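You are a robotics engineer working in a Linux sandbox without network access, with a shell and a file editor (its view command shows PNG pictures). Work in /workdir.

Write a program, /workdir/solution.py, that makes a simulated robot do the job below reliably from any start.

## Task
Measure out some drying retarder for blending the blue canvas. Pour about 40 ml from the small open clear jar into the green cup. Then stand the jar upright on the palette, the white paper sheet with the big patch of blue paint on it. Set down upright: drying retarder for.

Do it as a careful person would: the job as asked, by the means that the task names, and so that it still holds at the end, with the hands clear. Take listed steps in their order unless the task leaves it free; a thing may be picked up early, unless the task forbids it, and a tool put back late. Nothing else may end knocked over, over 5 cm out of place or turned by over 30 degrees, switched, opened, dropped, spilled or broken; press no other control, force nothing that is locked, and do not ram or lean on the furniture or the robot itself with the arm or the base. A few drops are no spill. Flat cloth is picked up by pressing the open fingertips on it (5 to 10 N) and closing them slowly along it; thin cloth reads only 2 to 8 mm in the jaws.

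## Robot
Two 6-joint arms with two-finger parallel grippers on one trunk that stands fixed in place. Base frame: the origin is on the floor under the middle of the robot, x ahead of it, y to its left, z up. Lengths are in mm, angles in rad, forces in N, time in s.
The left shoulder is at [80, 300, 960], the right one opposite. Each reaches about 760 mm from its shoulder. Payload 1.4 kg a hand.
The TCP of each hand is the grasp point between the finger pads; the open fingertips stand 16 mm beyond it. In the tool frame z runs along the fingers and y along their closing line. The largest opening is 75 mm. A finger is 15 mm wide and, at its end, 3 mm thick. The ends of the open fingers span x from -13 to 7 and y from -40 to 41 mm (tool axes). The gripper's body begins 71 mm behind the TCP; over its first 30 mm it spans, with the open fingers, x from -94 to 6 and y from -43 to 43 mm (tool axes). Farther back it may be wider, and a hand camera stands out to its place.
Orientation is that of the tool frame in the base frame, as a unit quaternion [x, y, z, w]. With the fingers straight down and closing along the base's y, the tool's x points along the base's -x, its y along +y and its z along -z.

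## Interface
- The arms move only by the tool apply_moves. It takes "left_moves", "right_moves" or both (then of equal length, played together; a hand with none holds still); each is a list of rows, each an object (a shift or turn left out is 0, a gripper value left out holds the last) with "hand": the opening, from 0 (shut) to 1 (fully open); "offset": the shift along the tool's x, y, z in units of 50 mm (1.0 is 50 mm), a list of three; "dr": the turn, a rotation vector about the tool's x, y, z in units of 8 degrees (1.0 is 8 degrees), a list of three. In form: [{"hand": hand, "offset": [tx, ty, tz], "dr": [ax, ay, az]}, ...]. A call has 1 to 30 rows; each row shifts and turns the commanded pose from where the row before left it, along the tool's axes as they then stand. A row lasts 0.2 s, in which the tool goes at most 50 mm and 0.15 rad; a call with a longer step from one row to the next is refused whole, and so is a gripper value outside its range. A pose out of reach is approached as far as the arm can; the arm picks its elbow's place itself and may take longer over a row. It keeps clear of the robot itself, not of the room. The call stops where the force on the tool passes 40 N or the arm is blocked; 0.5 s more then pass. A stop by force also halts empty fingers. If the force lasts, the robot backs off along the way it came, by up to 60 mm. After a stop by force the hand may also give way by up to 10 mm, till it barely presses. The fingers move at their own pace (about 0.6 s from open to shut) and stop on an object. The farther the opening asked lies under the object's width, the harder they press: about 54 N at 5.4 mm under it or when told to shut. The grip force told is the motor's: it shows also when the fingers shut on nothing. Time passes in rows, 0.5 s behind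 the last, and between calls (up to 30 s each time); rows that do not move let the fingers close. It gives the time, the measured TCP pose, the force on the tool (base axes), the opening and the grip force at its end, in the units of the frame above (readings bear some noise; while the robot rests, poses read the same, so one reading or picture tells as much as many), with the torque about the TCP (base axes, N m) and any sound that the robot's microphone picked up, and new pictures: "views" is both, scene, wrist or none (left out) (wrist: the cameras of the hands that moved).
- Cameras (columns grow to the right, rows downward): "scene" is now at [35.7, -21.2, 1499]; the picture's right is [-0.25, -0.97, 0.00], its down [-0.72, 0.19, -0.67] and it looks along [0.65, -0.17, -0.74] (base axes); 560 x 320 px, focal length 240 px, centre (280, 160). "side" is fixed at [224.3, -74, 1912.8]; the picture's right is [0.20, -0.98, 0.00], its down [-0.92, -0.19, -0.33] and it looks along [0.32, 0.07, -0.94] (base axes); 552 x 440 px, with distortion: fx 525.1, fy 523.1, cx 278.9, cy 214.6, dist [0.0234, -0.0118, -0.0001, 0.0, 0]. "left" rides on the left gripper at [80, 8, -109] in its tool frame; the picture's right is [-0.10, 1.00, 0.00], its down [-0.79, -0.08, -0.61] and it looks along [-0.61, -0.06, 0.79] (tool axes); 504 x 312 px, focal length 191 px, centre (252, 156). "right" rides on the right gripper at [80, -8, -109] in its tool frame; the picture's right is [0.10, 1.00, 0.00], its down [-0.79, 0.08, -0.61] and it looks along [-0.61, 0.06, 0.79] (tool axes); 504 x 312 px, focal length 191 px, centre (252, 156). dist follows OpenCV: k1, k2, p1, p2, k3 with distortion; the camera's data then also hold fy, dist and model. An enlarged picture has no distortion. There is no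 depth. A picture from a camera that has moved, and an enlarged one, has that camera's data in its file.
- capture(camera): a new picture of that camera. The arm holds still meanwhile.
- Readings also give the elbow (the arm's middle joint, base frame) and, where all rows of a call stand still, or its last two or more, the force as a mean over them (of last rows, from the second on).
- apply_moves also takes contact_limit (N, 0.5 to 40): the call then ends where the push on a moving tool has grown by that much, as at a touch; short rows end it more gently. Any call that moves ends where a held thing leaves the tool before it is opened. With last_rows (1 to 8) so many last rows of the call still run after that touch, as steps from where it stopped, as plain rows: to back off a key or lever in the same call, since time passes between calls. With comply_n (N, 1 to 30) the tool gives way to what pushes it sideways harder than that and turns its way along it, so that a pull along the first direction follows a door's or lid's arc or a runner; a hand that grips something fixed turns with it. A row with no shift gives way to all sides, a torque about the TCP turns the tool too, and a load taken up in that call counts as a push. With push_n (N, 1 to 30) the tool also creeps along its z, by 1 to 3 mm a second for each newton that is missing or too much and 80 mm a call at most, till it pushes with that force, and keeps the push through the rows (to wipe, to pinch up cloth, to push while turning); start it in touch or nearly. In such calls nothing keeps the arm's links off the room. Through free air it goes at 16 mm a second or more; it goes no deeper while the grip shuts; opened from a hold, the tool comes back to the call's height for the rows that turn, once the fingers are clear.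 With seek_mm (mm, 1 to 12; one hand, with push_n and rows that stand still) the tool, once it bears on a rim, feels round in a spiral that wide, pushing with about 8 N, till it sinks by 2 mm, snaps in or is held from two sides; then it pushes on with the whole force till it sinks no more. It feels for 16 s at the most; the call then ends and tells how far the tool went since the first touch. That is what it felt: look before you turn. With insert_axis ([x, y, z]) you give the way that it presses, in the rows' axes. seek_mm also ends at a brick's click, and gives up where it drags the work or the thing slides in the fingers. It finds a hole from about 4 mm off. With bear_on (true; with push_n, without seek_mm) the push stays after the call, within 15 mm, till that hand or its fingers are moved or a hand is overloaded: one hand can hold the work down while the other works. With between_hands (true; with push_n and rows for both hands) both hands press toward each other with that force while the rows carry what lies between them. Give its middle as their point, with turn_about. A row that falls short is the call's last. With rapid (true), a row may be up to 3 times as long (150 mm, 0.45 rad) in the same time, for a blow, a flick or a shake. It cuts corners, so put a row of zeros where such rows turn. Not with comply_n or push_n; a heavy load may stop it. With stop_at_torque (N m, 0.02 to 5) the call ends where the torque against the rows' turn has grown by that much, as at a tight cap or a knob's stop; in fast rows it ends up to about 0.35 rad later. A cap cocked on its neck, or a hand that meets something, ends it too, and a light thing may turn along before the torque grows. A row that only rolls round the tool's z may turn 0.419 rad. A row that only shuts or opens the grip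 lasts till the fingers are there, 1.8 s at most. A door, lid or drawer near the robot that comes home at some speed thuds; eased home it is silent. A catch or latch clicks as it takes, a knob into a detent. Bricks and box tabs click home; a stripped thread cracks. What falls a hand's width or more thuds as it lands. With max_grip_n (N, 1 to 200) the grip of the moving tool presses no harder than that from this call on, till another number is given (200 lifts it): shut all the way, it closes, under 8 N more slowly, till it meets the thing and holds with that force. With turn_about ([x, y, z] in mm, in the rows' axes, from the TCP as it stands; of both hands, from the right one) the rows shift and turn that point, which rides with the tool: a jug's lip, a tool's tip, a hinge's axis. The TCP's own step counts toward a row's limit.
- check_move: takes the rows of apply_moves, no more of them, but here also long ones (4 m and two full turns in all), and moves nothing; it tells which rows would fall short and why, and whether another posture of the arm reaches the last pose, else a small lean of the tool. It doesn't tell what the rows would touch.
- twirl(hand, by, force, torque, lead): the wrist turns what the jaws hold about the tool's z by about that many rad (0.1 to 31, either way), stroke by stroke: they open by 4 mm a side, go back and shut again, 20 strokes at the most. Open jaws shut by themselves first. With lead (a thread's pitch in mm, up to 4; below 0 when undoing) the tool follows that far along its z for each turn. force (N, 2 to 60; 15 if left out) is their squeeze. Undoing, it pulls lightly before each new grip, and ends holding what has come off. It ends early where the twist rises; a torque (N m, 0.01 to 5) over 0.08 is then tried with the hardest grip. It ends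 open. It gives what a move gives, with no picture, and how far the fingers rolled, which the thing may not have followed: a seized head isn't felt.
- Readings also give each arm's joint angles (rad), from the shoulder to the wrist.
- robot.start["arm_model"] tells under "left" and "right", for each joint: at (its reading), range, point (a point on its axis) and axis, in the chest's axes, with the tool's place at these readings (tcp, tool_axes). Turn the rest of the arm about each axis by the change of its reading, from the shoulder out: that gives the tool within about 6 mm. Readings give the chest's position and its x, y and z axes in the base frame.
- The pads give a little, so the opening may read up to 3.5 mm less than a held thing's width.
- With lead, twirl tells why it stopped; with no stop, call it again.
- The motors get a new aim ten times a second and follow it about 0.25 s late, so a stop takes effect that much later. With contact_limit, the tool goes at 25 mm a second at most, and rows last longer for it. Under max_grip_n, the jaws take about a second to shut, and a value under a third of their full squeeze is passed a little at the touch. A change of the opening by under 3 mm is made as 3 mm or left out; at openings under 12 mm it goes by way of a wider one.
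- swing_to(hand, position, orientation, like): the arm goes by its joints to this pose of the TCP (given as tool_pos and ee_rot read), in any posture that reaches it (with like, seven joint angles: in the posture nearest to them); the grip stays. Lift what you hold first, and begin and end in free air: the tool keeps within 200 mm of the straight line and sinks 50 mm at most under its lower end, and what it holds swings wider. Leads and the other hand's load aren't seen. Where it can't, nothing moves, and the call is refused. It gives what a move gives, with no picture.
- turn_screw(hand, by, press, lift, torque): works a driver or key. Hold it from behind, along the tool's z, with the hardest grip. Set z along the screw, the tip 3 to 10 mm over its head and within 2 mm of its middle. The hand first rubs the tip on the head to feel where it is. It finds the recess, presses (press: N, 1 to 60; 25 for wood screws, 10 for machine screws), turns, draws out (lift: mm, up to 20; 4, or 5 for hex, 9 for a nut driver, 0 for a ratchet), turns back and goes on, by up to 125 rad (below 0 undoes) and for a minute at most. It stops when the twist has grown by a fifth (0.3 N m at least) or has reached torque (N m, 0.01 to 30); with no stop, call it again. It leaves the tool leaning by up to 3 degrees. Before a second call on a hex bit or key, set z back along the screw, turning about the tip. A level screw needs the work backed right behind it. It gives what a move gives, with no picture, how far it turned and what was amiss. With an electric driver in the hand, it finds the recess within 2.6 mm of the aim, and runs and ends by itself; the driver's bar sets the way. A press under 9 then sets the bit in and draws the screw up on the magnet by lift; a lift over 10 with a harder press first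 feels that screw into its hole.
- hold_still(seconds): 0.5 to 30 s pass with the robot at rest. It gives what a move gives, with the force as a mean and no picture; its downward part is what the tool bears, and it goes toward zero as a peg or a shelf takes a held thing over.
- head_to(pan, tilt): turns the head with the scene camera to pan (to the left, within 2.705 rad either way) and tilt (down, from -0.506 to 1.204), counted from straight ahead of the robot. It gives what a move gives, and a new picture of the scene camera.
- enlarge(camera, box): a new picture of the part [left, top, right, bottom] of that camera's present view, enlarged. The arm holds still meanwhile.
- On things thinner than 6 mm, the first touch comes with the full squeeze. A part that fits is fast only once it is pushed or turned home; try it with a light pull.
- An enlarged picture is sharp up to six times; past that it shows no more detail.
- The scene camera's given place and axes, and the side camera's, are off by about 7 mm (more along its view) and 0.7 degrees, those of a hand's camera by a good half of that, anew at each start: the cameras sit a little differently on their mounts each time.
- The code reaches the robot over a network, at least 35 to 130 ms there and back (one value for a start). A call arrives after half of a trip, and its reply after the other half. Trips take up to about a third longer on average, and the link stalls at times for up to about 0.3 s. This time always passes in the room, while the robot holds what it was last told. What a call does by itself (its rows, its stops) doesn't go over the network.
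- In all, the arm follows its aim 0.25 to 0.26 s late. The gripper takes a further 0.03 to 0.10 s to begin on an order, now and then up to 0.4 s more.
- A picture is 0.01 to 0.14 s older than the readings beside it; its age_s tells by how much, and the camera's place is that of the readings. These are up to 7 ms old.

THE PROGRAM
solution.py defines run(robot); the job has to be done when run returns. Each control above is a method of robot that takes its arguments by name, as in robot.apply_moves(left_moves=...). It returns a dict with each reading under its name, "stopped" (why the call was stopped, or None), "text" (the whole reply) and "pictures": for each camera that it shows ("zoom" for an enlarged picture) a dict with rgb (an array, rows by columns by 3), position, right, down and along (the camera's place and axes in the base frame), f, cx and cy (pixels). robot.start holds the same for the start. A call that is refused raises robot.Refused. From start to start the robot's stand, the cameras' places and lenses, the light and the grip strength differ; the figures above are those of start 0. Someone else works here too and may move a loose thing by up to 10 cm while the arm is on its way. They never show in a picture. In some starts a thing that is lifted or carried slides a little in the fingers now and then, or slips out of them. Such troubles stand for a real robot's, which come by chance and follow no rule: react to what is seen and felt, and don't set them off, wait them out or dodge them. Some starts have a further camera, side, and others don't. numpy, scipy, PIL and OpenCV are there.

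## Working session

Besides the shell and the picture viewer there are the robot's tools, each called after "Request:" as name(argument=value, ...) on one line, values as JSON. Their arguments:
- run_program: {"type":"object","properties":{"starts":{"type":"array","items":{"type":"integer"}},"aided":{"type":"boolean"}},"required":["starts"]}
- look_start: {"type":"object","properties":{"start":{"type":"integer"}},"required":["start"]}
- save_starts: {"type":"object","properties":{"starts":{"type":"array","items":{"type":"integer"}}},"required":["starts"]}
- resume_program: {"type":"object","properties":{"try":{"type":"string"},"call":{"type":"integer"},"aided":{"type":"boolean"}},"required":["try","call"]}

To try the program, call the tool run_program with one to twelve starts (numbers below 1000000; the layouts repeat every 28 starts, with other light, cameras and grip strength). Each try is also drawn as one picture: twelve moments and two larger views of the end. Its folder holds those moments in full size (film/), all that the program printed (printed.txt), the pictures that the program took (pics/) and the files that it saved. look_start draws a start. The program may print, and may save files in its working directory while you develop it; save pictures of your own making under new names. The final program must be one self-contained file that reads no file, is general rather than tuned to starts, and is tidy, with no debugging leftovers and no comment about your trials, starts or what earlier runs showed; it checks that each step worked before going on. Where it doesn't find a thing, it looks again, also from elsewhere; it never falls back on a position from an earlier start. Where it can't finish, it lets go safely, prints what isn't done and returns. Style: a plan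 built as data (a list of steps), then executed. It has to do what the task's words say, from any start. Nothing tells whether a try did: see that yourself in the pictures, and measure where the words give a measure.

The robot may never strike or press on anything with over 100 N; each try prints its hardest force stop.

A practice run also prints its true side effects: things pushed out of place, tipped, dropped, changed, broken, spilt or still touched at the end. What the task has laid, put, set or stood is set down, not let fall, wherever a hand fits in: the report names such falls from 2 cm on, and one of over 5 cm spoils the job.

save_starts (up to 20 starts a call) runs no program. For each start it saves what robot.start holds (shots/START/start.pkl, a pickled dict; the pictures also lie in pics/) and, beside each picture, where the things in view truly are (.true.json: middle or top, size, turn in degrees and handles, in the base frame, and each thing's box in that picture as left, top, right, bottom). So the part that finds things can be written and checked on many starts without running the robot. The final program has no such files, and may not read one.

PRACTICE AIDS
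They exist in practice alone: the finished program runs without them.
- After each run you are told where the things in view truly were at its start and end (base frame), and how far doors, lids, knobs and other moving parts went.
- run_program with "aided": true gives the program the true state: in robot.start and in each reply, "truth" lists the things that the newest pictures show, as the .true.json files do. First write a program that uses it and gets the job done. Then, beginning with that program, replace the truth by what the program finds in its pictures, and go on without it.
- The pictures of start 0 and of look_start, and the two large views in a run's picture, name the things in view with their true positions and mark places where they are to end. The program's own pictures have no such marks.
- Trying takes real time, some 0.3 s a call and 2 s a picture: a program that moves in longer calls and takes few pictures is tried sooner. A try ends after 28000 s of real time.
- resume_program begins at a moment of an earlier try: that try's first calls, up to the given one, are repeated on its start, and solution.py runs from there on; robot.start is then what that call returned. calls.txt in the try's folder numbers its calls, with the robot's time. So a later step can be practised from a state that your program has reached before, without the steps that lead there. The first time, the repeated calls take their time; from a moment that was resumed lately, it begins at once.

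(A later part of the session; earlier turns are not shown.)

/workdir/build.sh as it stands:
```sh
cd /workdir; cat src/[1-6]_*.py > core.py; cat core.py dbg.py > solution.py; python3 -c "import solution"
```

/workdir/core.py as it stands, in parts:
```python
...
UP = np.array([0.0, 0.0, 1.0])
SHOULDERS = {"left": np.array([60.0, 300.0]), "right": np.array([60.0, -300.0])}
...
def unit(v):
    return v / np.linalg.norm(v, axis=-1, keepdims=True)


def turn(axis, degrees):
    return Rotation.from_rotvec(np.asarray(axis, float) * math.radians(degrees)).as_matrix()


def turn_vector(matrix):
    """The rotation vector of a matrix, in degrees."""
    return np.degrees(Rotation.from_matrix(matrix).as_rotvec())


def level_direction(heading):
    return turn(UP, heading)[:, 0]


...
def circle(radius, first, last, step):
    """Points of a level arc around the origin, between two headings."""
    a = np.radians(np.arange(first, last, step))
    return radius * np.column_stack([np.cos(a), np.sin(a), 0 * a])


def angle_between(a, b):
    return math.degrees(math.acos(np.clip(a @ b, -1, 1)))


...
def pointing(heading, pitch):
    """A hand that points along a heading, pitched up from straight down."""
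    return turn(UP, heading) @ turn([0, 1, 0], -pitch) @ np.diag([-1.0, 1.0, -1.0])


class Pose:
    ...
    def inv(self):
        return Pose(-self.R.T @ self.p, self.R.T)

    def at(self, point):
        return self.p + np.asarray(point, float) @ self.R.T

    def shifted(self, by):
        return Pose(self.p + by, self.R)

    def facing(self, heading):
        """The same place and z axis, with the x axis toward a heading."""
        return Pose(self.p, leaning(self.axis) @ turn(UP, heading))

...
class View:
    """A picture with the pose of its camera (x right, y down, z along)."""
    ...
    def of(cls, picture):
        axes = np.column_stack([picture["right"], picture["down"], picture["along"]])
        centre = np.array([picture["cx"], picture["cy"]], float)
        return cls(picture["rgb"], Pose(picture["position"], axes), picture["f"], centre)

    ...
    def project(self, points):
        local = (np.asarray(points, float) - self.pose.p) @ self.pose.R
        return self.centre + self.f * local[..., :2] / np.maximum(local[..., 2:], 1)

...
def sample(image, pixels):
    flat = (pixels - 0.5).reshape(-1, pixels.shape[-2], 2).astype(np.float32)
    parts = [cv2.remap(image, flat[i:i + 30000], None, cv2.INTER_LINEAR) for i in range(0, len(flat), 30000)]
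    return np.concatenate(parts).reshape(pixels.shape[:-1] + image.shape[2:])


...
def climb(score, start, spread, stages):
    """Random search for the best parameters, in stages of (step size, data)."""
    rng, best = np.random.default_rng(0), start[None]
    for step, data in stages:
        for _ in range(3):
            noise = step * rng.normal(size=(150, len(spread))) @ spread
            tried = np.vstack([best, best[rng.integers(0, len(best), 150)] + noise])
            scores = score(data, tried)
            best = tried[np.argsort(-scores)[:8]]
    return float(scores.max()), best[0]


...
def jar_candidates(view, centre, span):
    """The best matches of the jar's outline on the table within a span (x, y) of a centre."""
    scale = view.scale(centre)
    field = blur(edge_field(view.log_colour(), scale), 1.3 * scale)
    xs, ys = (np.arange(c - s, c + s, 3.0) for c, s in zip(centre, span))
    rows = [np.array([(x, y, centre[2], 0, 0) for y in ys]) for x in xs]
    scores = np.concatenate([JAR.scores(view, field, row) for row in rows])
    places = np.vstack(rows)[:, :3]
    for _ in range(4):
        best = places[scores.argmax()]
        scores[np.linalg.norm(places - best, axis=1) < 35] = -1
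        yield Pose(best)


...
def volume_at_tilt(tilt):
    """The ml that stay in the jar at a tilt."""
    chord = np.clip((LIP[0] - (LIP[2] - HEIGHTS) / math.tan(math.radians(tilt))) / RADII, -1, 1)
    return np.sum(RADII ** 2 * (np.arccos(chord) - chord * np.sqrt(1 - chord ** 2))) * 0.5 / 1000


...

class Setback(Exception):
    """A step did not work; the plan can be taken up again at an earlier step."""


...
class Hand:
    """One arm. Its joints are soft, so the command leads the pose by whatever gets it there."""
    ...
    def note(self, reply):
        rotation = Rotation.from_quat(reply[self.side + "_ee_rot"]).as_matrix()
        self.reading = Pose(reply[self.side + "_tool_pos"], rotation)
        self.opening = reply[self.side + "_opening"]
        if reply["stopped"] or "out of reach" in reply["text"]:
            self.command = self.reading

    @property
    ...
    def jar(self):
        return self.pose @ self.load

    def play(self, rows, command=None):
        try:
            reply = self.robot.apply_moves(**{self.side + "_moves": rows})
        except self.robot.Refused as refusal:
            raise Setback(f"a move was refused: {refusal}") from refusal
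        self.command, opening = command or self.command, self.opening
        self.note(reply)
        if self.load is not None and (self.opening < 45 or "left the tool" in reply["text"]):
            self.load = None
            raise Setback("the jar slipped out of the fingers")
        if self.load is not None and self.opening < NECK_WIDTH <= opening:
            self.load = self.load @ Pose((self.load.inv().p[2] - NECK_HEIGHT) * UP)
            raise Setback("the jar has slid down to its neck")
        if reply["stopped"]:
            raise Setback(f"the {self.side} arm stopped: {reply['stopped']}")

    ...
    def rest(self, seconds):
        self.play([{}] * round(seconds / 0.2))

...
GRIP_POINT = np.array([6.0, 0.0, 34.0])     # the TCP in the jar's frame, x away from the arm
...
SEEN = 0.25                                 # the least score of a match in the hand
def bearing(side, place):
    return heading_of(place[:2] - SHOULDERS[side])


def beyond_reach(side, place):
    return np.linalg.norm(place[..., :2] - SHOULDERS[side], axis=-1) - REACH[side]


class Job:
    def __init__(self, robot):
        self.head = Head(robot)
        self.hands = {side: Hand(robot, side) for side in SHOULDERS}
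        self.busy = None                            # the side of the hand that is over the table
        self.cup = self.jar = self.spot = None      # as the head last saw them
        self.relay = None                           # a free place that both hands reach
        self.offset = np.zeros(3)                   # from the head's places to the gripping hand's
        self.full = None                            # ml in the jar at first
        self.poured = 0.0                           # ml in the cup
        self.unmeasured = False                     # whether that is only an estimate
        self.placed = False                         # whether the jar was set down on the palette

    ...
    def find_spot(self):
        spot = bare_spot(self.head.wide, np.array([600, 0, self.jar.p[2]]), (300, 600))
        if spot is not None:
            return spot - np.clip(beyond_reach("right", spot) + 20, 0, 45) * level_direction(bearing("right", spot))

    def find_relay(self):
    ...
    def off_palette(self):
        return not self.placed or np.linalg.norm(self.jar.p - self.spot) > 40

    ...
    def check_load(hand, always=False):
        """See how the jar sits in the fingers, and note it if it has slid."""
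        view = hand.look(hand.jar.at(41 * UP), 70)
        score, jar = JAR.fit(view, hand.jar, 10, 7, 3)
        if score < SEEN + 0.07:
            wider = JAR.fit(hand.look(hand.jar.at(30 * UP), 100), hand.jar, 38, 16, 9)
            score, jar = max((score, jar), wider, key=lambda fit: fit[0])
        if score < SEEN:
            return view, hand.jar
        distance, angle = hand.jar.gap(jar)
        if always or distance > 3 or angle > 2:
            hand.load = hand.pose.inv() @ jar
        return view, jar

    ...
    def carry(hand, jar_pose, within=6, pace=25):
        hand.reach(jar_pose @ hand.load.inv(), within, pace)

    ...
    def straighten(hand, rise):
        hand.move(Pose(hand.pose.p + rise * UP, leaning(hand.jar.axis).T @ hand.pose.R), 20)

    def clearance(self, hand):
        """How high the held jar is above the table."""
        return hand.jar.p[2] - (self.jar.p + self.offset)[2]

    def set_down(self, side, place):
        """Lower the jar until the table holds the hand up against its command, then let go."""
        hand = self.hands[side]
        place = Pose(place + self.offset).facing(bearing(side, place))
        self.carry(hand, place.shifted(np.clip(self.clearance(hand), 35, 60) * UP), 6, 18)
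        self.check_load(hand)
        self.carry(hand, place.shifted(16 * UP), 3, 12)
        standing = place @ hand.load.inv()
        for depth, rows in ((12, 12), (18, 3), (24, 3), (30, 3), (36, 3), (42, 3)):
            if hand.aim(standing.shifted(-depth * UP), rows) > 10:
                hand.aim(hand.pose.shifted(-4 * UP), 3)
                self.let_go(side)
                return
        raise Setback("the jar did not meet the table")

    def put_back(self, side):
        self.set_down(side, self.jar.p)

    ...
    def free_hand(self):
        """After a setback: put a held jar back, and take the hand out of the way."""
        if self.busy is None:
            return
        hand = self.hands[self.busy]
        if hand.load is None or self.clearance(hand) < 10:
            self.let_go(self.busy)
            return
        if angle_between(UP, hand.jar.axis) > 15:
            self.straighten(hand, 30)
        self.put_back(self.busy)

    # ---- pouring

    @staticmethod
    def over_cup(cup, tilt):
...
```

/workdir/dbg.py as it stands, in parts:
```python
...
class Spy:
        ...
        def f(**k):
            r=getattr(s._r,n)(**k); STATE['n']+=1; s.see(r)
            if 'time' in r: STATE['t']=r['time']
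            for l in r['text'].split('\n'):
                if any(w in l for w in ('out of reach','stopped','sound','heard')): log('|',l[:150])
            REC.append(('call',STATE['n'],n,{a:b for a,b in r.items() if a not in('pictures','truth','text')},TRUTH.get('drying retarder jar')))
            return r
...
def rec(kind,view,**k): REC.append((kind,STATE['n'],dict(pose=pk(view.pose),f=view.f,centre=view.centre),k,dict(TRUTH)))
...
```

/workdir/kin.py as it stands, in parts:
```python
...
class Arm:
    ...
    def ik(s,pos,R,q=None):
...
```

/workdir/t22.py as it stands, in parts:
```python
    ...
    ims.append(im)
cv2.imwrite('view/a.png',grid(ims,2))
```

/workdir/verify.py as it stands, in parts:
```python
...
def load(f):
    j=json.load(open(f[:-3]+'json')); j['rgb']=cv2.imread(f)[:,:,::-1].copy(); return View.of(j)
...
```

View /workdir/runs/022_start59/film.png

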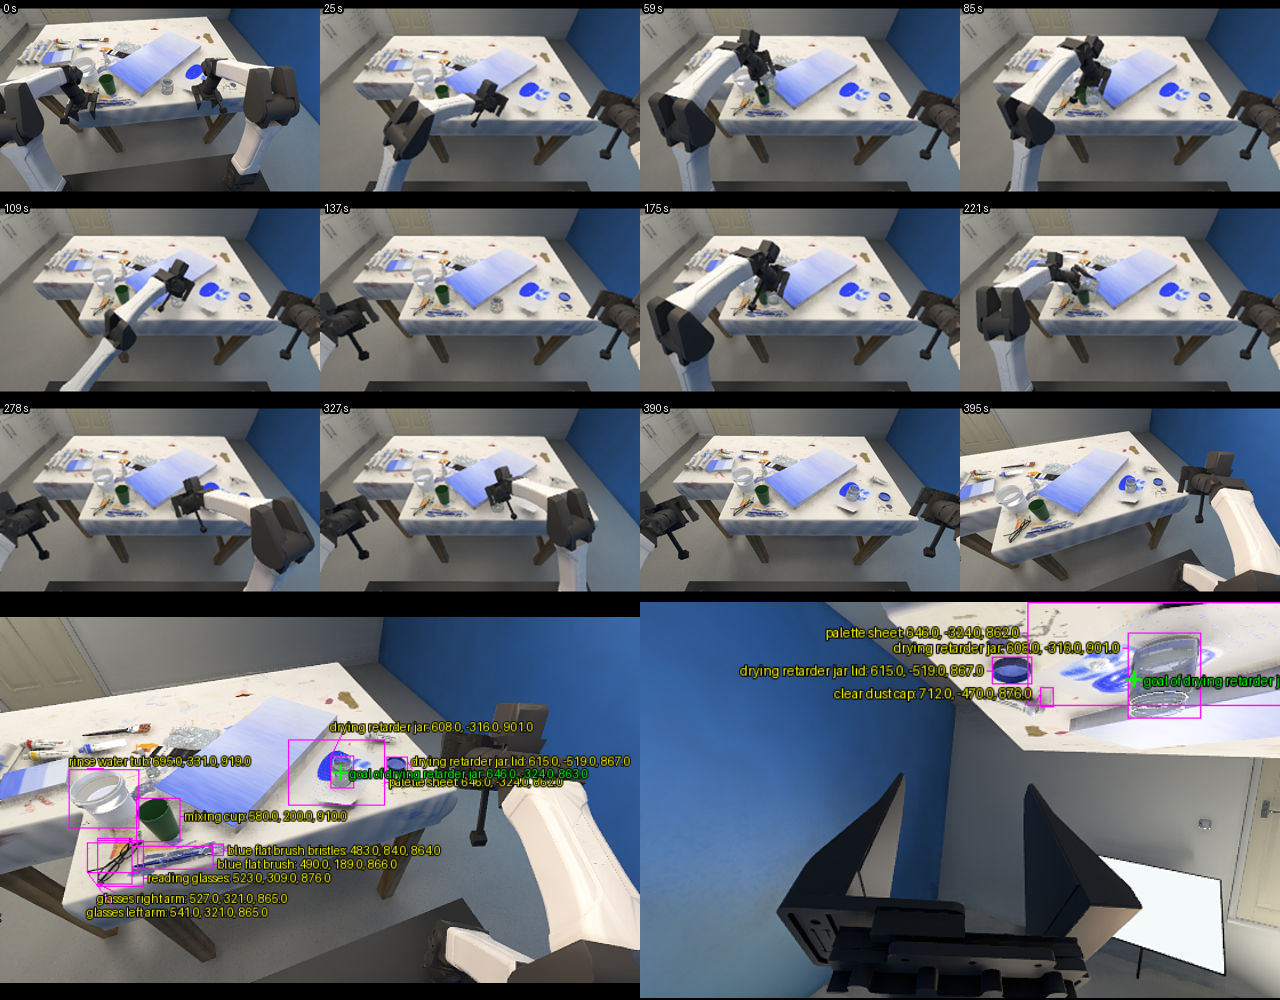

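```bash
cd /workdir && awk '$1>=205 && $1<=250' runs/022_start59/log.txt | cut -c1-150; awk '$1>=27 && $1<=56' runs/022_start59/log.txt | grep fit | cut -c1-150; python3 - <<'E'
import pickle,numpy as np
from core import *
np.set_printoptions(precision=1,suppress=True,linewidth=200)
R=pickle.load(open('runs/022_start59/rec.pkl','rb'))
calls={r[1]:r for r in R if r[0]=='call'}
for r in R:
    if r[0]=='cmd' and (r[1] in (11,13,15,21,27,29,33,34,37,54,56,57,58,59,102,103,104,105,106,107,111,113,120,122,124,127,128,176,177,178,180,181,182) or 240<=r[1]<=251):
        c=Pose(*r[3]);p=Pose(*r[4]); k=calls[r[1]]
        print(r[1],r[2],'lead',c.p-p.p,turn_vector(c.R@p.R.T),'at',p.p,'open',k[3][r[2]+'_opening'],k[4]['centre'],k[4].get('tilt'))
E
ls runs/022_start59/pics | grep png | tail -32 | tr '\n' ' '
```

```text
206   fit jar (10, 7, 3) 0.48 [ 2.2 -1.  -0.2] [-0.1 -0. ]
206 check_load [ 3.3  0.3 34. ] open 64.8 ([530.0, -102.0, 901.0], 0)
209   fit jar (10, 7, 3) 0.21 [ 6.  -1.4 -4.8] [-0.6 -0.2]
210   fit jar (38, 16, 9) 0.41 [ -0.1   0.3 -18.1] [ 0.  -1.8]
210 check_load [ 5.1  0.  52. ] open 64.3 ([528.0, -102.0, 915.0], 1)
214   fit jar (10, 7, 3) 0.45 [0.5 0.4 0. ] [0.  0.1]
214 check_load [ 5.1  0.  52. ] open 64.3 ([531.0, -101.0, 935.0], 1)
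219 aim 11.4 ([530.0, -101.0, 901.0], 0)
220 aim 4.4 ([530.0, -101.0, 901.0], 1)
226   fit cup (16, 70, 0) 0.65 [  6.8   2.1 -17. ] [0. 0.]
228   fit jar (10, 25, 0) 0.49 [ 1.3  0.3 -3.3] [0. 0.]
228 level_from_above 0.025 54.7
228 survey poured 39.0 jar [531.3 -95.7 863.4] cup [577.3 204.2 866.7] spot [ 598.3 -305.5  863.4] ([530.0, -101.0, 901.0], 0)
230   fit jar (42, 30, 6) 0.44 [-14.3  -7.2 -15.2] [1.5 4.1]
232   fit jar (20, 24, 4) 0.49 [-1.1 -1.8  0.3] [ 0.5 -0.3]
234   fit jar (14, 14, 3) 0.48 [2.7 1.1 0. ] [-0.1  0.7]
237   fit jar (8, 8, 3) 0.46 [-1.   2.8  0.4] [-0.2 -0. ]
239   fit jar (7, 7, 3) 0.49 [-0.6  0.4  0.3] [ 0.5 -0.7]
241   fit jar (10, 7, 3) 0.48 [ 0.9 -1.3 -0. ] [-0.1 -0.4]
241 check_load [ 6.6  0.1 35.3] open 64.1 ([531.0, -102.0, 901.0], 0)
245   fit jar (10, 7, 3) 0.22 [ 0.5 -0.5 -4.6] [1.  4.5]
246   fit jar (38, 16, 9) 0.32 [21.4  9.  29. ] [-0.  -5.8]
246 check_load [-14.1  -8.9   7.8] open 65.3 ([517.0, -106.0, 901.0], 0)
28   fit jar (10, 7, 3) 0.38 [-0.5  0.6  1. ] [0.4 0. ]
31   fit jar (10, 7, 3) 0.24 [ -1.8  -0.1 -13.7] [0.1 3. ]
32   fit jar (38, 16, 9) 0.42 [ -1.8   0.5 -15.3] [-0.1 -1.9]
36   fit cup (40, 45, 6) 0.65 [  4.9   3.7 -10.1] [ 0.7 -0.4]
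39   fit jar (10, 7, 3) 0.53 [-1.4 -0.5 -0.7] [-0.2 -0.8]
43   fit jar (10, 7, 3) 0.41 [-3.3 -0.6 -0.9] [ 0.4 -3.9]
44   fit cup (15, 15, 3) 0.46 [5.3 4.6 0.3] [-1.3 -1.7]
47   fit jar (10, 7, 3) 0.46 [ 0.4 -0.   0.2] [-0.4 -0.3]
50   fit jar (10, 7, 3) 0.46 [ 0.2 -0.1  0.2] [-0.5 -0.3]
55   fit jar (10, 7, 3) 0.46 [2.3 0.4 0.1] [-0.5  0.1]
11 left lead [-0.5 -2.9 -2.5] [ 0.4  0.4 -0.7] at [490.  -63.4 994.3] open 75.0 [543.0, -119.0, 901.0] 0
13 left lead [-0.8 -2.3 -8.2] [0.3 0.4 0.1] at [487.9 -85.6 994.3] open 75.0 [543.0, -119.0, 901.0] 0
15 left lead [ -2.    0.6 -11. ] [0.6 0.5 0. ] at [492.1 -90.4 918. ] open 75.0 [543.0, -119.0, 901.0] 0
21 left lead [ 1.5 -0.1 -5.5] [0.3 0.2 0.1] at [ 517.8 -109.4  915.1] open 75.0 [543.0, -119.0, 901.0] 0
27 left lead [ 1.7  0.4 11. ] [-0.8 -0.8  0.1] at [ 544.5 -129.8  909.9] open 65.6 [543.0, -119.0, 901.0] 0
29 left lead [ 4.3 -2.6 19.3] [-1.7 -2.   0. ] at [ 541.9 -126.8  936.6] open 64.4 [537.0, -113.0, 912.0] 0
33 left lead [ 0.2  1.  24.4] [-1.9 -2.3 -0. ] at [ 511.  -100.6 1035.2] open 64.4 [507.0, -87.0, 1011.0] 1
34 left lead [-1.2  1.9 10.3] [-0.8 -1.1  0.2] at [ 479.9   95.3 1071.9] open 63.8 [466.0, 105.0, 1060.0] 18
37 left lead [ 1.  -1.4 10.3] [-0.7 -2.  -0.2] at [ 481.2   97.4 1044.8] open 63.8 [468.0, 109.0, 1033.0] 19
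54 left lead [0.6 0.6 9.9] [-1.  -1.4 -0.3] at [ 489.9  100.3 1043. ] open 63.2 [473.0, 111.0, 1034.0] 19
56 left lead [ 1.2  0.7 11.6] [-1.2 -2.2 -0.1] at [ 489.3  100.2 1071.3] open 63.2 [476.0, 110.0, 1053.0] 1
57 left lead [0. 0. 0.] [0. 0. 0.] at [ 546.1 -107.6 1011.4] open 62.7 [528.0, -81.0, 964.0] 3
58 left lead [0. 0. 0.] [0. 0. 0.] at [ 544.2 -107.5  979.8] open 62.7 [531.0, -84.0, 969.0] 5
59 left lead [0. 0. 0.] [0. 0. 0.] at [ 543.9 -108.3  978.1] open 62.7 [530.0, -86.0, 961.0] 4
102 left lead [0. 0. 0.] [0. 0. 0.] at [ 538.8 -125.   932.3] open 62.7 [524.0, -100.0, 910.0] 0
103 left lead [ -3.3   2.6 -14.6] [ 1.3  1.8 -0.1] at [ 542.1 -127.6  946.9] open 74.6 [524.0, -99.0, 901.0] 0
104 left lead [ -3.4   3.7 -21.6] [ 1.7  2.4 -0.1] at [486.1 -78.9 993.9] open 74.6 [524.0, -99.0, 901.0] 0
105 left lead [ -3.3   3.7 -21.5] [ 1.7  2.4 -0.1] at [486.  -78.9 993.8] open 74.6 [524.0, -99.0, 901.0] 0
106 left lead [-0.9  1.   5.5] [2.5 2.9 0.1] at [ 337.6  452.7 1023. ] open 74.6 [524.0, -99.0, 901.0] 0
111 left lead [ -1.2   0.2 -30.4] [ 2.6  3.7 -0.5] at [ 473.1  -48.5 1027.4] open 74.6 [524.0, -99.0, 901.0] 0
120 left lead [ -7.2   7.8 -35.3] [3.  4.  0.2] at [498.9 -85.1 912.7] open 74.6 [524.0, -99.0, 901.0] 0
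122 left lead [ -7.1   8.3 -38.8] [3.2 4.1 0. ] at [ 525.1 -109.7  914.7] open 74.6 [524.0, -99.0, 901.0] 0
127 left lead [-1.6  1.8 -8.6] [0.8 1.3 0.2] at [ 519.6 -103.   916.4] open 64.4 [518.0, -92.0, 906.0] 4
128 left lead [ -0.7   0.9 -10.5] [0.5 1.1 0.3] at [ 524.6 -109.   948.3] open 64.4 [524.0, -97.0, 937.0] 1
176 left lead [  3.4   1.  -12.7] [1.5 1.1 0. ] at [ 478.4  109.6 1031.2] open 63.9 [473.0, 116.0, 1022.0] 0
177 left lead [ -1.4  -0.6 -30.3] [ 2.2  3.  -0.5] at [ 530.3 -107.9  990.6] open 63.9 [530.0, -95.0, 979.0] 3
178 left lead [ -2.4   1.  -34.5] [2.1 3.3 0. ] at [ 526.6 -111.   977.1] open 63.9 [525.0, -98.0, 966.0] 1
180 left lead [ -4.2   3.6 -34.8] [1.9 3.1 0.1] at [ 527.2 -111.7  928.7] open 63.9 [525.0, -99.0, 918.0] 0
181 left lead [ -1.4   2.8 -15.8] [0.8 1.3 0.3] at [ 527.  -112.3  916.7] open 63.9 [526.0, -99.0, 903.0] 2
182 left lead [ -1.9   0.7 -14.8] [ 0.7  1.2 -0. ] at [ 528.9 -113.   927.5] open 63.9 [528.0, -100.0, 914.0] 4
240 right lead [ 0.3  2.2 -2.9] [-0.4  0.6  0. ] at [ 538.3 -104.5  889.7] open 64.1 [531.0, -102.0, 901.0] 0
242 right lead [3.6 2.9 8. ] [ 0.5 -1.2  0. ] at [ 535.  -105.2  913.8] open 64.1 [528.0, -102.0, 924.0] 2
243 right lead [ 5.   2.5 14.5] [ 0.9 -2.2 -0.2] at [ 536.3 -104.4  918.3] open 64.1 [529.0, -102.0, 928.0] 1
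244 right lead [ 3.7  2.9 12.3] [ 0.7 -2.   0.1] at [ 539.  -105.2  927. ] open 65.3 [530.0, -101.0, 926.0] 7
247 right lead [ 0.4 -0.4 -0. ] [-0.   0.2 -0. ] at [ 524.8 -119.6  932.3] open 48.5 [499.0, -123.0, 906.0] 5
248 right lead [ 0.2 -0.4 -0.1] [-0.   0.2  0.1] at [ 525.  -119.6  932.4] open 75.0 [495.0, -125.0, 901.0] 0
249 right lead [-1.4 -0.6  2.9] [-0.   0.2 -0. ] at [ 456.7 -146.5  969.4] open 75.0 [495.0, -125.0, 901.0] 0
250 right lead [0.5 1.1 6.1] [ 0.1 -0.5  0. ] at [ 454.8 -148.2  981.8] open 75.0 [495.0, -125.0, 901.0] 0
251 right lead [-0.  -1.4  2. ] [-0.3 -0.2 -0.1] at [ 340.5 -447.5 1054.1] open 75.0 [495.0, -125.0, 901.0] 0
246_zoom.png 258_scene.png 259_zoom.png 260_zoom.png 261_zoom.png 263_zoom.png 265_zoom.png 267_zoom.png 270_zoom.png 272_zoom.png 275_zoom.png 279_zoom.png 280_zoom.png 287_scene.png 288_zoom.png 289_zoom.png 290_zoom.png 292_zoom.png 294_zoom.png 299_zoom.png 303_zoom.png 305_zoom.png 307_zoom.png 310_zoom.png 313_zoom.png 322_scene.png 323_zoom.png 324_zoom.png 325_zoom.png 326_scene.png 327_scene.png 328_scene.png 
```

```bash
cd /workdir && grep -c "out of reach" runs/*/log.txt | grep -v ":0"; ls -d runs/*start{0,3,6} | tr '\n' ' '; python3 - <<'E'
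from core import *
import json
def load(f):
    j=json.load(open(f[:-3]+'json')); j['rgb']=cv2.imread(f)[:,:,::-1].copy(); return View.of(j)
v=load('runs/022_start59/pics/008_scene.png')
xs=np.arange(380,760,0.8); ys=np.arange(250,-520,-0.8)
g=np.stack(np.meshgrid(ys,xs[::-1]),-1)[...,::-1]; g=np.dstack([g,np.full(g.shape[:2],864.)])
im=sample(v.rgb,v.project(g))[:,:,::-1].copy()
def px(p): return (int((250-p[1])/0.8),int((xs[-1]-p[0])/0.8))
j=np.array([542.8,-113.3]); d=unit(j-SHOULDERS['left'])
for s in (0,30,60,90): cv2.circle(im,px(j-s*d),int(33/0.8),(0,0,255),1)
for x in range(400,760,50): cv2.putText(im,str(x),px((x,245)),0,0.4,(0,255,0),1)
a=cv2.resize(cv2.imread('runs/022_start59/pics/279_zoom.png'),(481,298)); b=cv2.resize(cv2.imread('runs/022_start59/pics/280_zoom.png'),(481,298))
cv2.imwrite('view/a.png',np.vstack([im[:,:962],np.hstack([a,b])]))
E
```

```text
runs/022_start59/log.txt:44
runs/010_start0 runs/010_start3 runs/010_start6 runs/011_start0 runs/012_start0 runs/013_start0 runs/014_start3 runs/018_start3 
```

View /workdir/view/a.png

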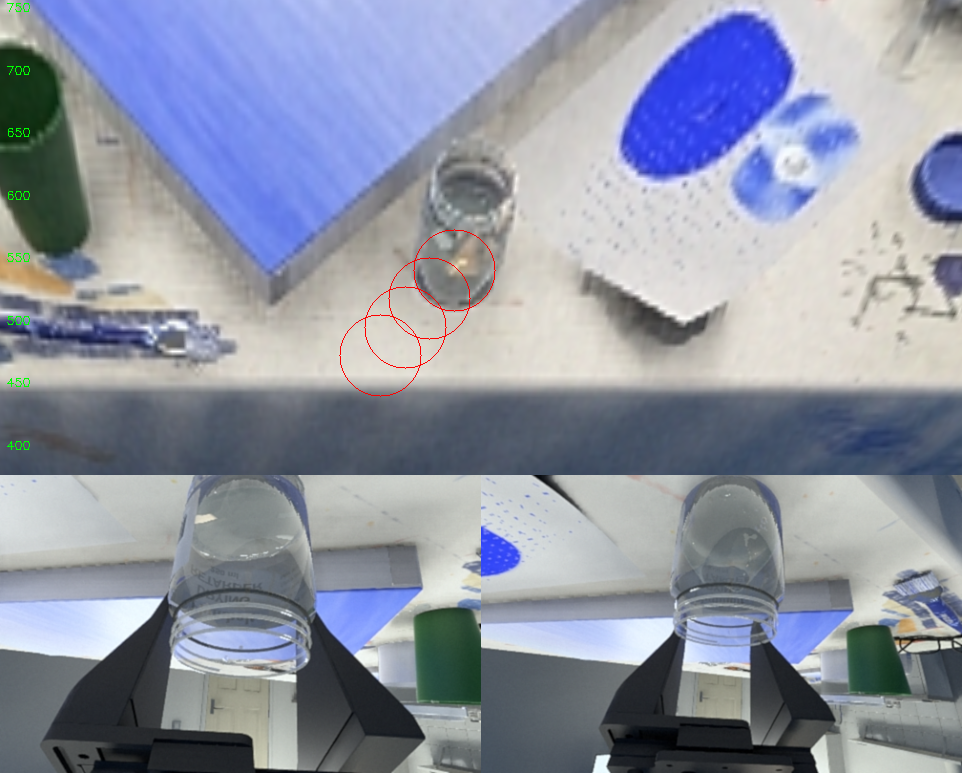

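```bash
cd /workdir && for d in runs/01[3-8]_start* runs/022*; do [ -f $d/log.txt ] && echo -n "$(basename $d): " && grep -E "pour_to|level_in_hand|level_from_above" $d/log.txt | awk '{ if ($2=="pour_to") printf "[%s>%s] ",$4,$6; else if ($2=="level_in_hand") printf "%s ",$4; else printf "H%s ",$4}'; echo; done; python3 - <<'E'
from core import *
for t in range(58,86,2): print(t,round(volume_at_tilt(t),1),round(volume_at_tilt(t-.5)-volume_at_tilt(t+.5),2),end=' | ')
E
```

```text
015_start1: H96.0 94.2 [71.0>70.9] 65.8 [73.7>73.9] 53.5 H54.7 H164.8 
015_start10: H96.0 92.9 [71.4>71.7] 63.2 [74.3>74.2] 54.2 H56.7 H167.1 
015_start11: H99.0 H99.0 97.8 [70.0>69.8] 69.8 [72.8>72.8] 58.4 H60.3 H166.5 
015_start12: H97.0 95.5 [70.7>70.4] 69.8 [73.9>73.7] 57.4 H59.0 H165.2 
015_start8: H96.3 H97.3 94.2 [71.0>71.0] 65.2 [73.7>73.8] 53.8 H55.7 H167.1 
015_start9: H87.8 83.3 [74.0>74.0] 52.7 [76.3>76.5] 45.0 H47.5 H167.8 
016_start13: H83.6 H83.6 H84.5 81.7 H51.1 48.3 [76.1>76.4] 43.7 H47.2 H167.1 
016_start14: H83.6 H83.6 H83.6 76.1 
016_start15: H98.3 H98.6 H99.3 98.1 H68.1 66.6 [70.9>70.8] 66.6 [73.2>73.1] 58.1 H60.0 H122.6 H168.1 
016_start16: H90.8 H91.1 91.5 H90.4 89.2 H61.9 60.1 [72.7>72.9] 54.5 [74.2>74.1] 51.9 H53.4 H128.5 H167.5 
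017_start9: H88.5 84.0 [75.8>75.9] 49.0 
018_start14: H84.2 H83.9 H84.2 H83.9 H84.2 H83.6 82.7 H83.9 83.0 H83.9 H83.6 82.4 [74.3>74.5] 57.3 [78.5>78.8] 42.0 H43.2 H165.8 
018_start17: H102.6 H103.2 H103.5 102.0 H102.9 101.4 H103.5 101.7 H103.2 99.4 H102.6 98.8 H102.2 101.7 H103.2 101.0 [69.2>69.2] 75.3 [73.0>73.0] 59.1 H61.6 H167.5 
018_start3: H83.2 H83.2 H82.9 H82.6 H82.6 H82.9 82.0 H83.2 H83.6 82.0 H82.9 82.0 [74.4>74.1] 57.3 [78.2>78.5] 41.7 H42.9 H165.8 
022_start59: H95.0 92.5 [71.5>71.0] 67.5 H69.1 66.5 [71.7>71.8] 65.2 [75.5>75.7] 52.5 H55.0 H54.7 H55.7 H165.8 
58 114.9 4.46 | 60 106.0 4.4 | 62 97.3 4.3 | 64 88.8 4.18 | 66 80.6 4.05 | 68 72.6 3.92 | 70 64.9 3.77 | 72 57.5 3.62 | 74 50.4 3.47 | 76 43.7 3.31 | 78 37.2 3.14 | 80 31.1 2.97 | 82 25.3 2.79 | 84 20.0 2.59 | 
```

```bash
cd /workdir && python3 - <<'E'
def edit(f,pairs):
    s=open(f).read()
    for a,b in pairs:
        assert s.count(a)==1,(f,a,s.count(a))
        s=s.replace(a,b)
    open(f,'w').write(s)
edit('src/4_robot.py',[
('''        self.opening = reply[self.side + "_opening"]
        if reply["stopped"] or "out of reach" in reply["text"]:
            self.command = self.reading
''','''        self.opening = reply[self.side + "_opening"]
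'''),
('''        self.command, opening = command or self.command, self.opening
        self.note(reply)
''','''        lead, opening = self.reading.inv() @ self.command, self.opening
        self.note(reply)
        if reply["stopped"]:
            self.command = self.reading
        elif "out of reach" in reply["text"]:
            self.command = self.reading @ lead
        elif command is not None:
            self.command = command
'''),
('''    def play(self, rows, command=None):
''','''    def overreach(self, target):
        """How far a pose has to come toward the shoulder for the elbow to stay bent."""
        wrist = target.at(self.skew.T @ WRIST)
        span = math.sqrt(max(ARM_LENGTH ** 2 - (wrist[2] - SHOULDER_HEIGHT) ** 2, 0))
        return max(np.linalg.norm(wrist[:2] - SHOULDERS[self.side]) - SHOULDER_SWING - span, 0)

    def play(self, rows, command=None):
'''),
('''class Setback(Exception):
''','''SHOULDER_HEIGHT, SHOULDER_SWING = 960, 20   # the upper arm's hinge, and how far off the turning axis
ARM_LENGTH = 490                            # from there to the wrist, with the elbow a little bent
WRIST = np.array([-44.0, 0.0, -241.0])      # in the tool frame


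class Setback(Exception):
'''),
])
edit('src/5_job.py',[
('''        self.cup = self.jar = self.spot = None ''','''        self.returns = 0                            # how often it has tried to put the held jar back
        self.cup = self.jar = self.spot = None '''),
('''        if spot is not None:
            return spot - np.clip(beyond_reach("right", spot) + 20, 0, 45) * level_direction(bearing("right", spot))
''','''        if spot is None:
            return None if self.off_palette() else self.spot    # the jar may hide the paint
        return spot - np.clip(beyond_reach("right", spot) + 20, 0, 45) * level_direction(bearing("right", spot))
'''),
('''        self.busy = None

''','''        self.busy, self.returns = None, 0

'''),
('''        if score < SEEN + 0.07:
''','''        if score < SEEN + 0.07:
            hand.rest(0.2)
'''),
('''    def set_down(self, side, place):
        """Lower the jar until the table holds the hand up against its command, then let go."""
        hand = self.hands[side]
        place = Pose(place + self.offset).facing(bearing(side, place))
        self.carry(hand, place.shifted(np.clip(self.clearance(hand), 35, 60) * UP), 6, 18)
''','''    def landing(self, hand, place, hover):
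        """The jar's pose at a place. Where the arm would be stretched, it comes nearer, then leans."""
        landing = Pose(place + self.offset).facing(bearing(hand.side, place))
        excess = hand.overreach(landing.shifted(hover * UP) @ hand.load.inv())
        nearer = min(excess, 60)
        return landing @ Pose([-nearer, 0, 0], turn([0, 1, 0], (nearer - excess) / 5))

    def set_down(self, side, place):
        """Lower the jar until the table holds the hand up against its command, then let go."""
        hand = self.hands[side]
        hover = np.clip(self.clearance(hand), 35, 60)
        place = self.landing(hand, place, hover)
        self.carry(hand, place.shifted(hover * UP), 6, 18)
'''),
('''        """After a setback: put a held jar back, and take the hand out of the way."""
''','''        """After a setback: put a held jar back or, failing that, straight down, and clear the hand."""
'''),
('''            self.straighten(hand, 30)
        self.put_back(self.busy)
''','''            self.straighten(hand, 30)
        self.returns += 1
        below = hand.jar.p - self.offset - self.clearance(hand) * UP
        stuck = self.returns > 2 and np.linalg.norm(below - self.cup.p) > 100
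        self.set_down(self.busy, below if stuck else self.jar.p)
'''),
])
edit('src/6_plan.py',[('for _ in range(3):','for _ in range(4):')])
E
grep -n "self.note(robot.start)" -A2 src/4_robot.py; sh build.sh; python3 - <<'E'
from core import *
from kin import Arm
import pickle
st=pickle.load(open('shots/0/start.pkl','rb'))
class R: start=st
h=Hand(R,'left'); A=Arm(st['arm_model']['left'],np.array(st['chest position']))
job=Job(R)
for skew in (0,4):
  for piv in (0,5,10,15,20,25):
    h.skew=turn([0,1,0],skew)
    h.load=Pose(GRIP_POINT+[0,0,10],pointing(0,50-piv)).inv(); job.offset=np.array([2,-14,15.])
    L=job.landing(h,np.array([543,-113,864.]),60)
    t=L.shifted(60*UP)@h.load.inv()@Pose(R=h.skew.T); t=t.shifted(20*UP)
    q,e=A.ik(t.p,t.R)
    print(skew,piv,np.round(L.p-job.offset),'lean %.1f'%angle_between(UP,L.axis),'read pitch %.0f'%angle_between(-UP,t.axis),'ik err %.1f elbow %.2f'%(e,q[2]))
E
```

```text
29:        self.note(robot.start)
30-        self.command = self.reading
31-        self.wide = View.of(robot.start["pictures"][side])
0 0 [517. -91. 864.] lean 0.0 read pitch 50 ik err 0.1 elbow 0.76
0 5 [499. -76. 864.] lean 0.0 read pitch 45 ik err 0.1 elbow 0.75
0 10 [497. -74. 864.] lean 4.3 read pitch 44 ik err 0.1 elbow 0.78
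0 15 [497. -74. 864.] lean 9.2 read pitch 44 ik err 0.0 elbow 0.82
0 20 [497. -74. 864.] lean 14.1 read pitch 44 ik err 0.0 elbow 0.86
0 25 [497. -74. 864.] lean 19.0 read pitch 44 ik err 0.0 elbow 0.90
4 0 [ 531. -103.  864.] lean 0.0 read pitch 54 ik err 0.1 elbow 0.76
4 5 [514. -88. 864.] lean 0.0 read pitch 49 ik err 0.1 elbow 0.76
4 10 [497. -74. 864.] lean 0.4 read pitch 44 ik err 0.1 elbow 0.75
4 15 [497. -74. 864.] lean 5.3 read pitch 44 ik err 0.1 elbow 0.79
4 20 [497. -74. 864.] lean 10.2 read pitch 44 ik err 0.0 elbow 0.83
4 25 [497. -74. 864.] lean 15.1 read pitch 44 ik err 0.0 elbow 0.87
```

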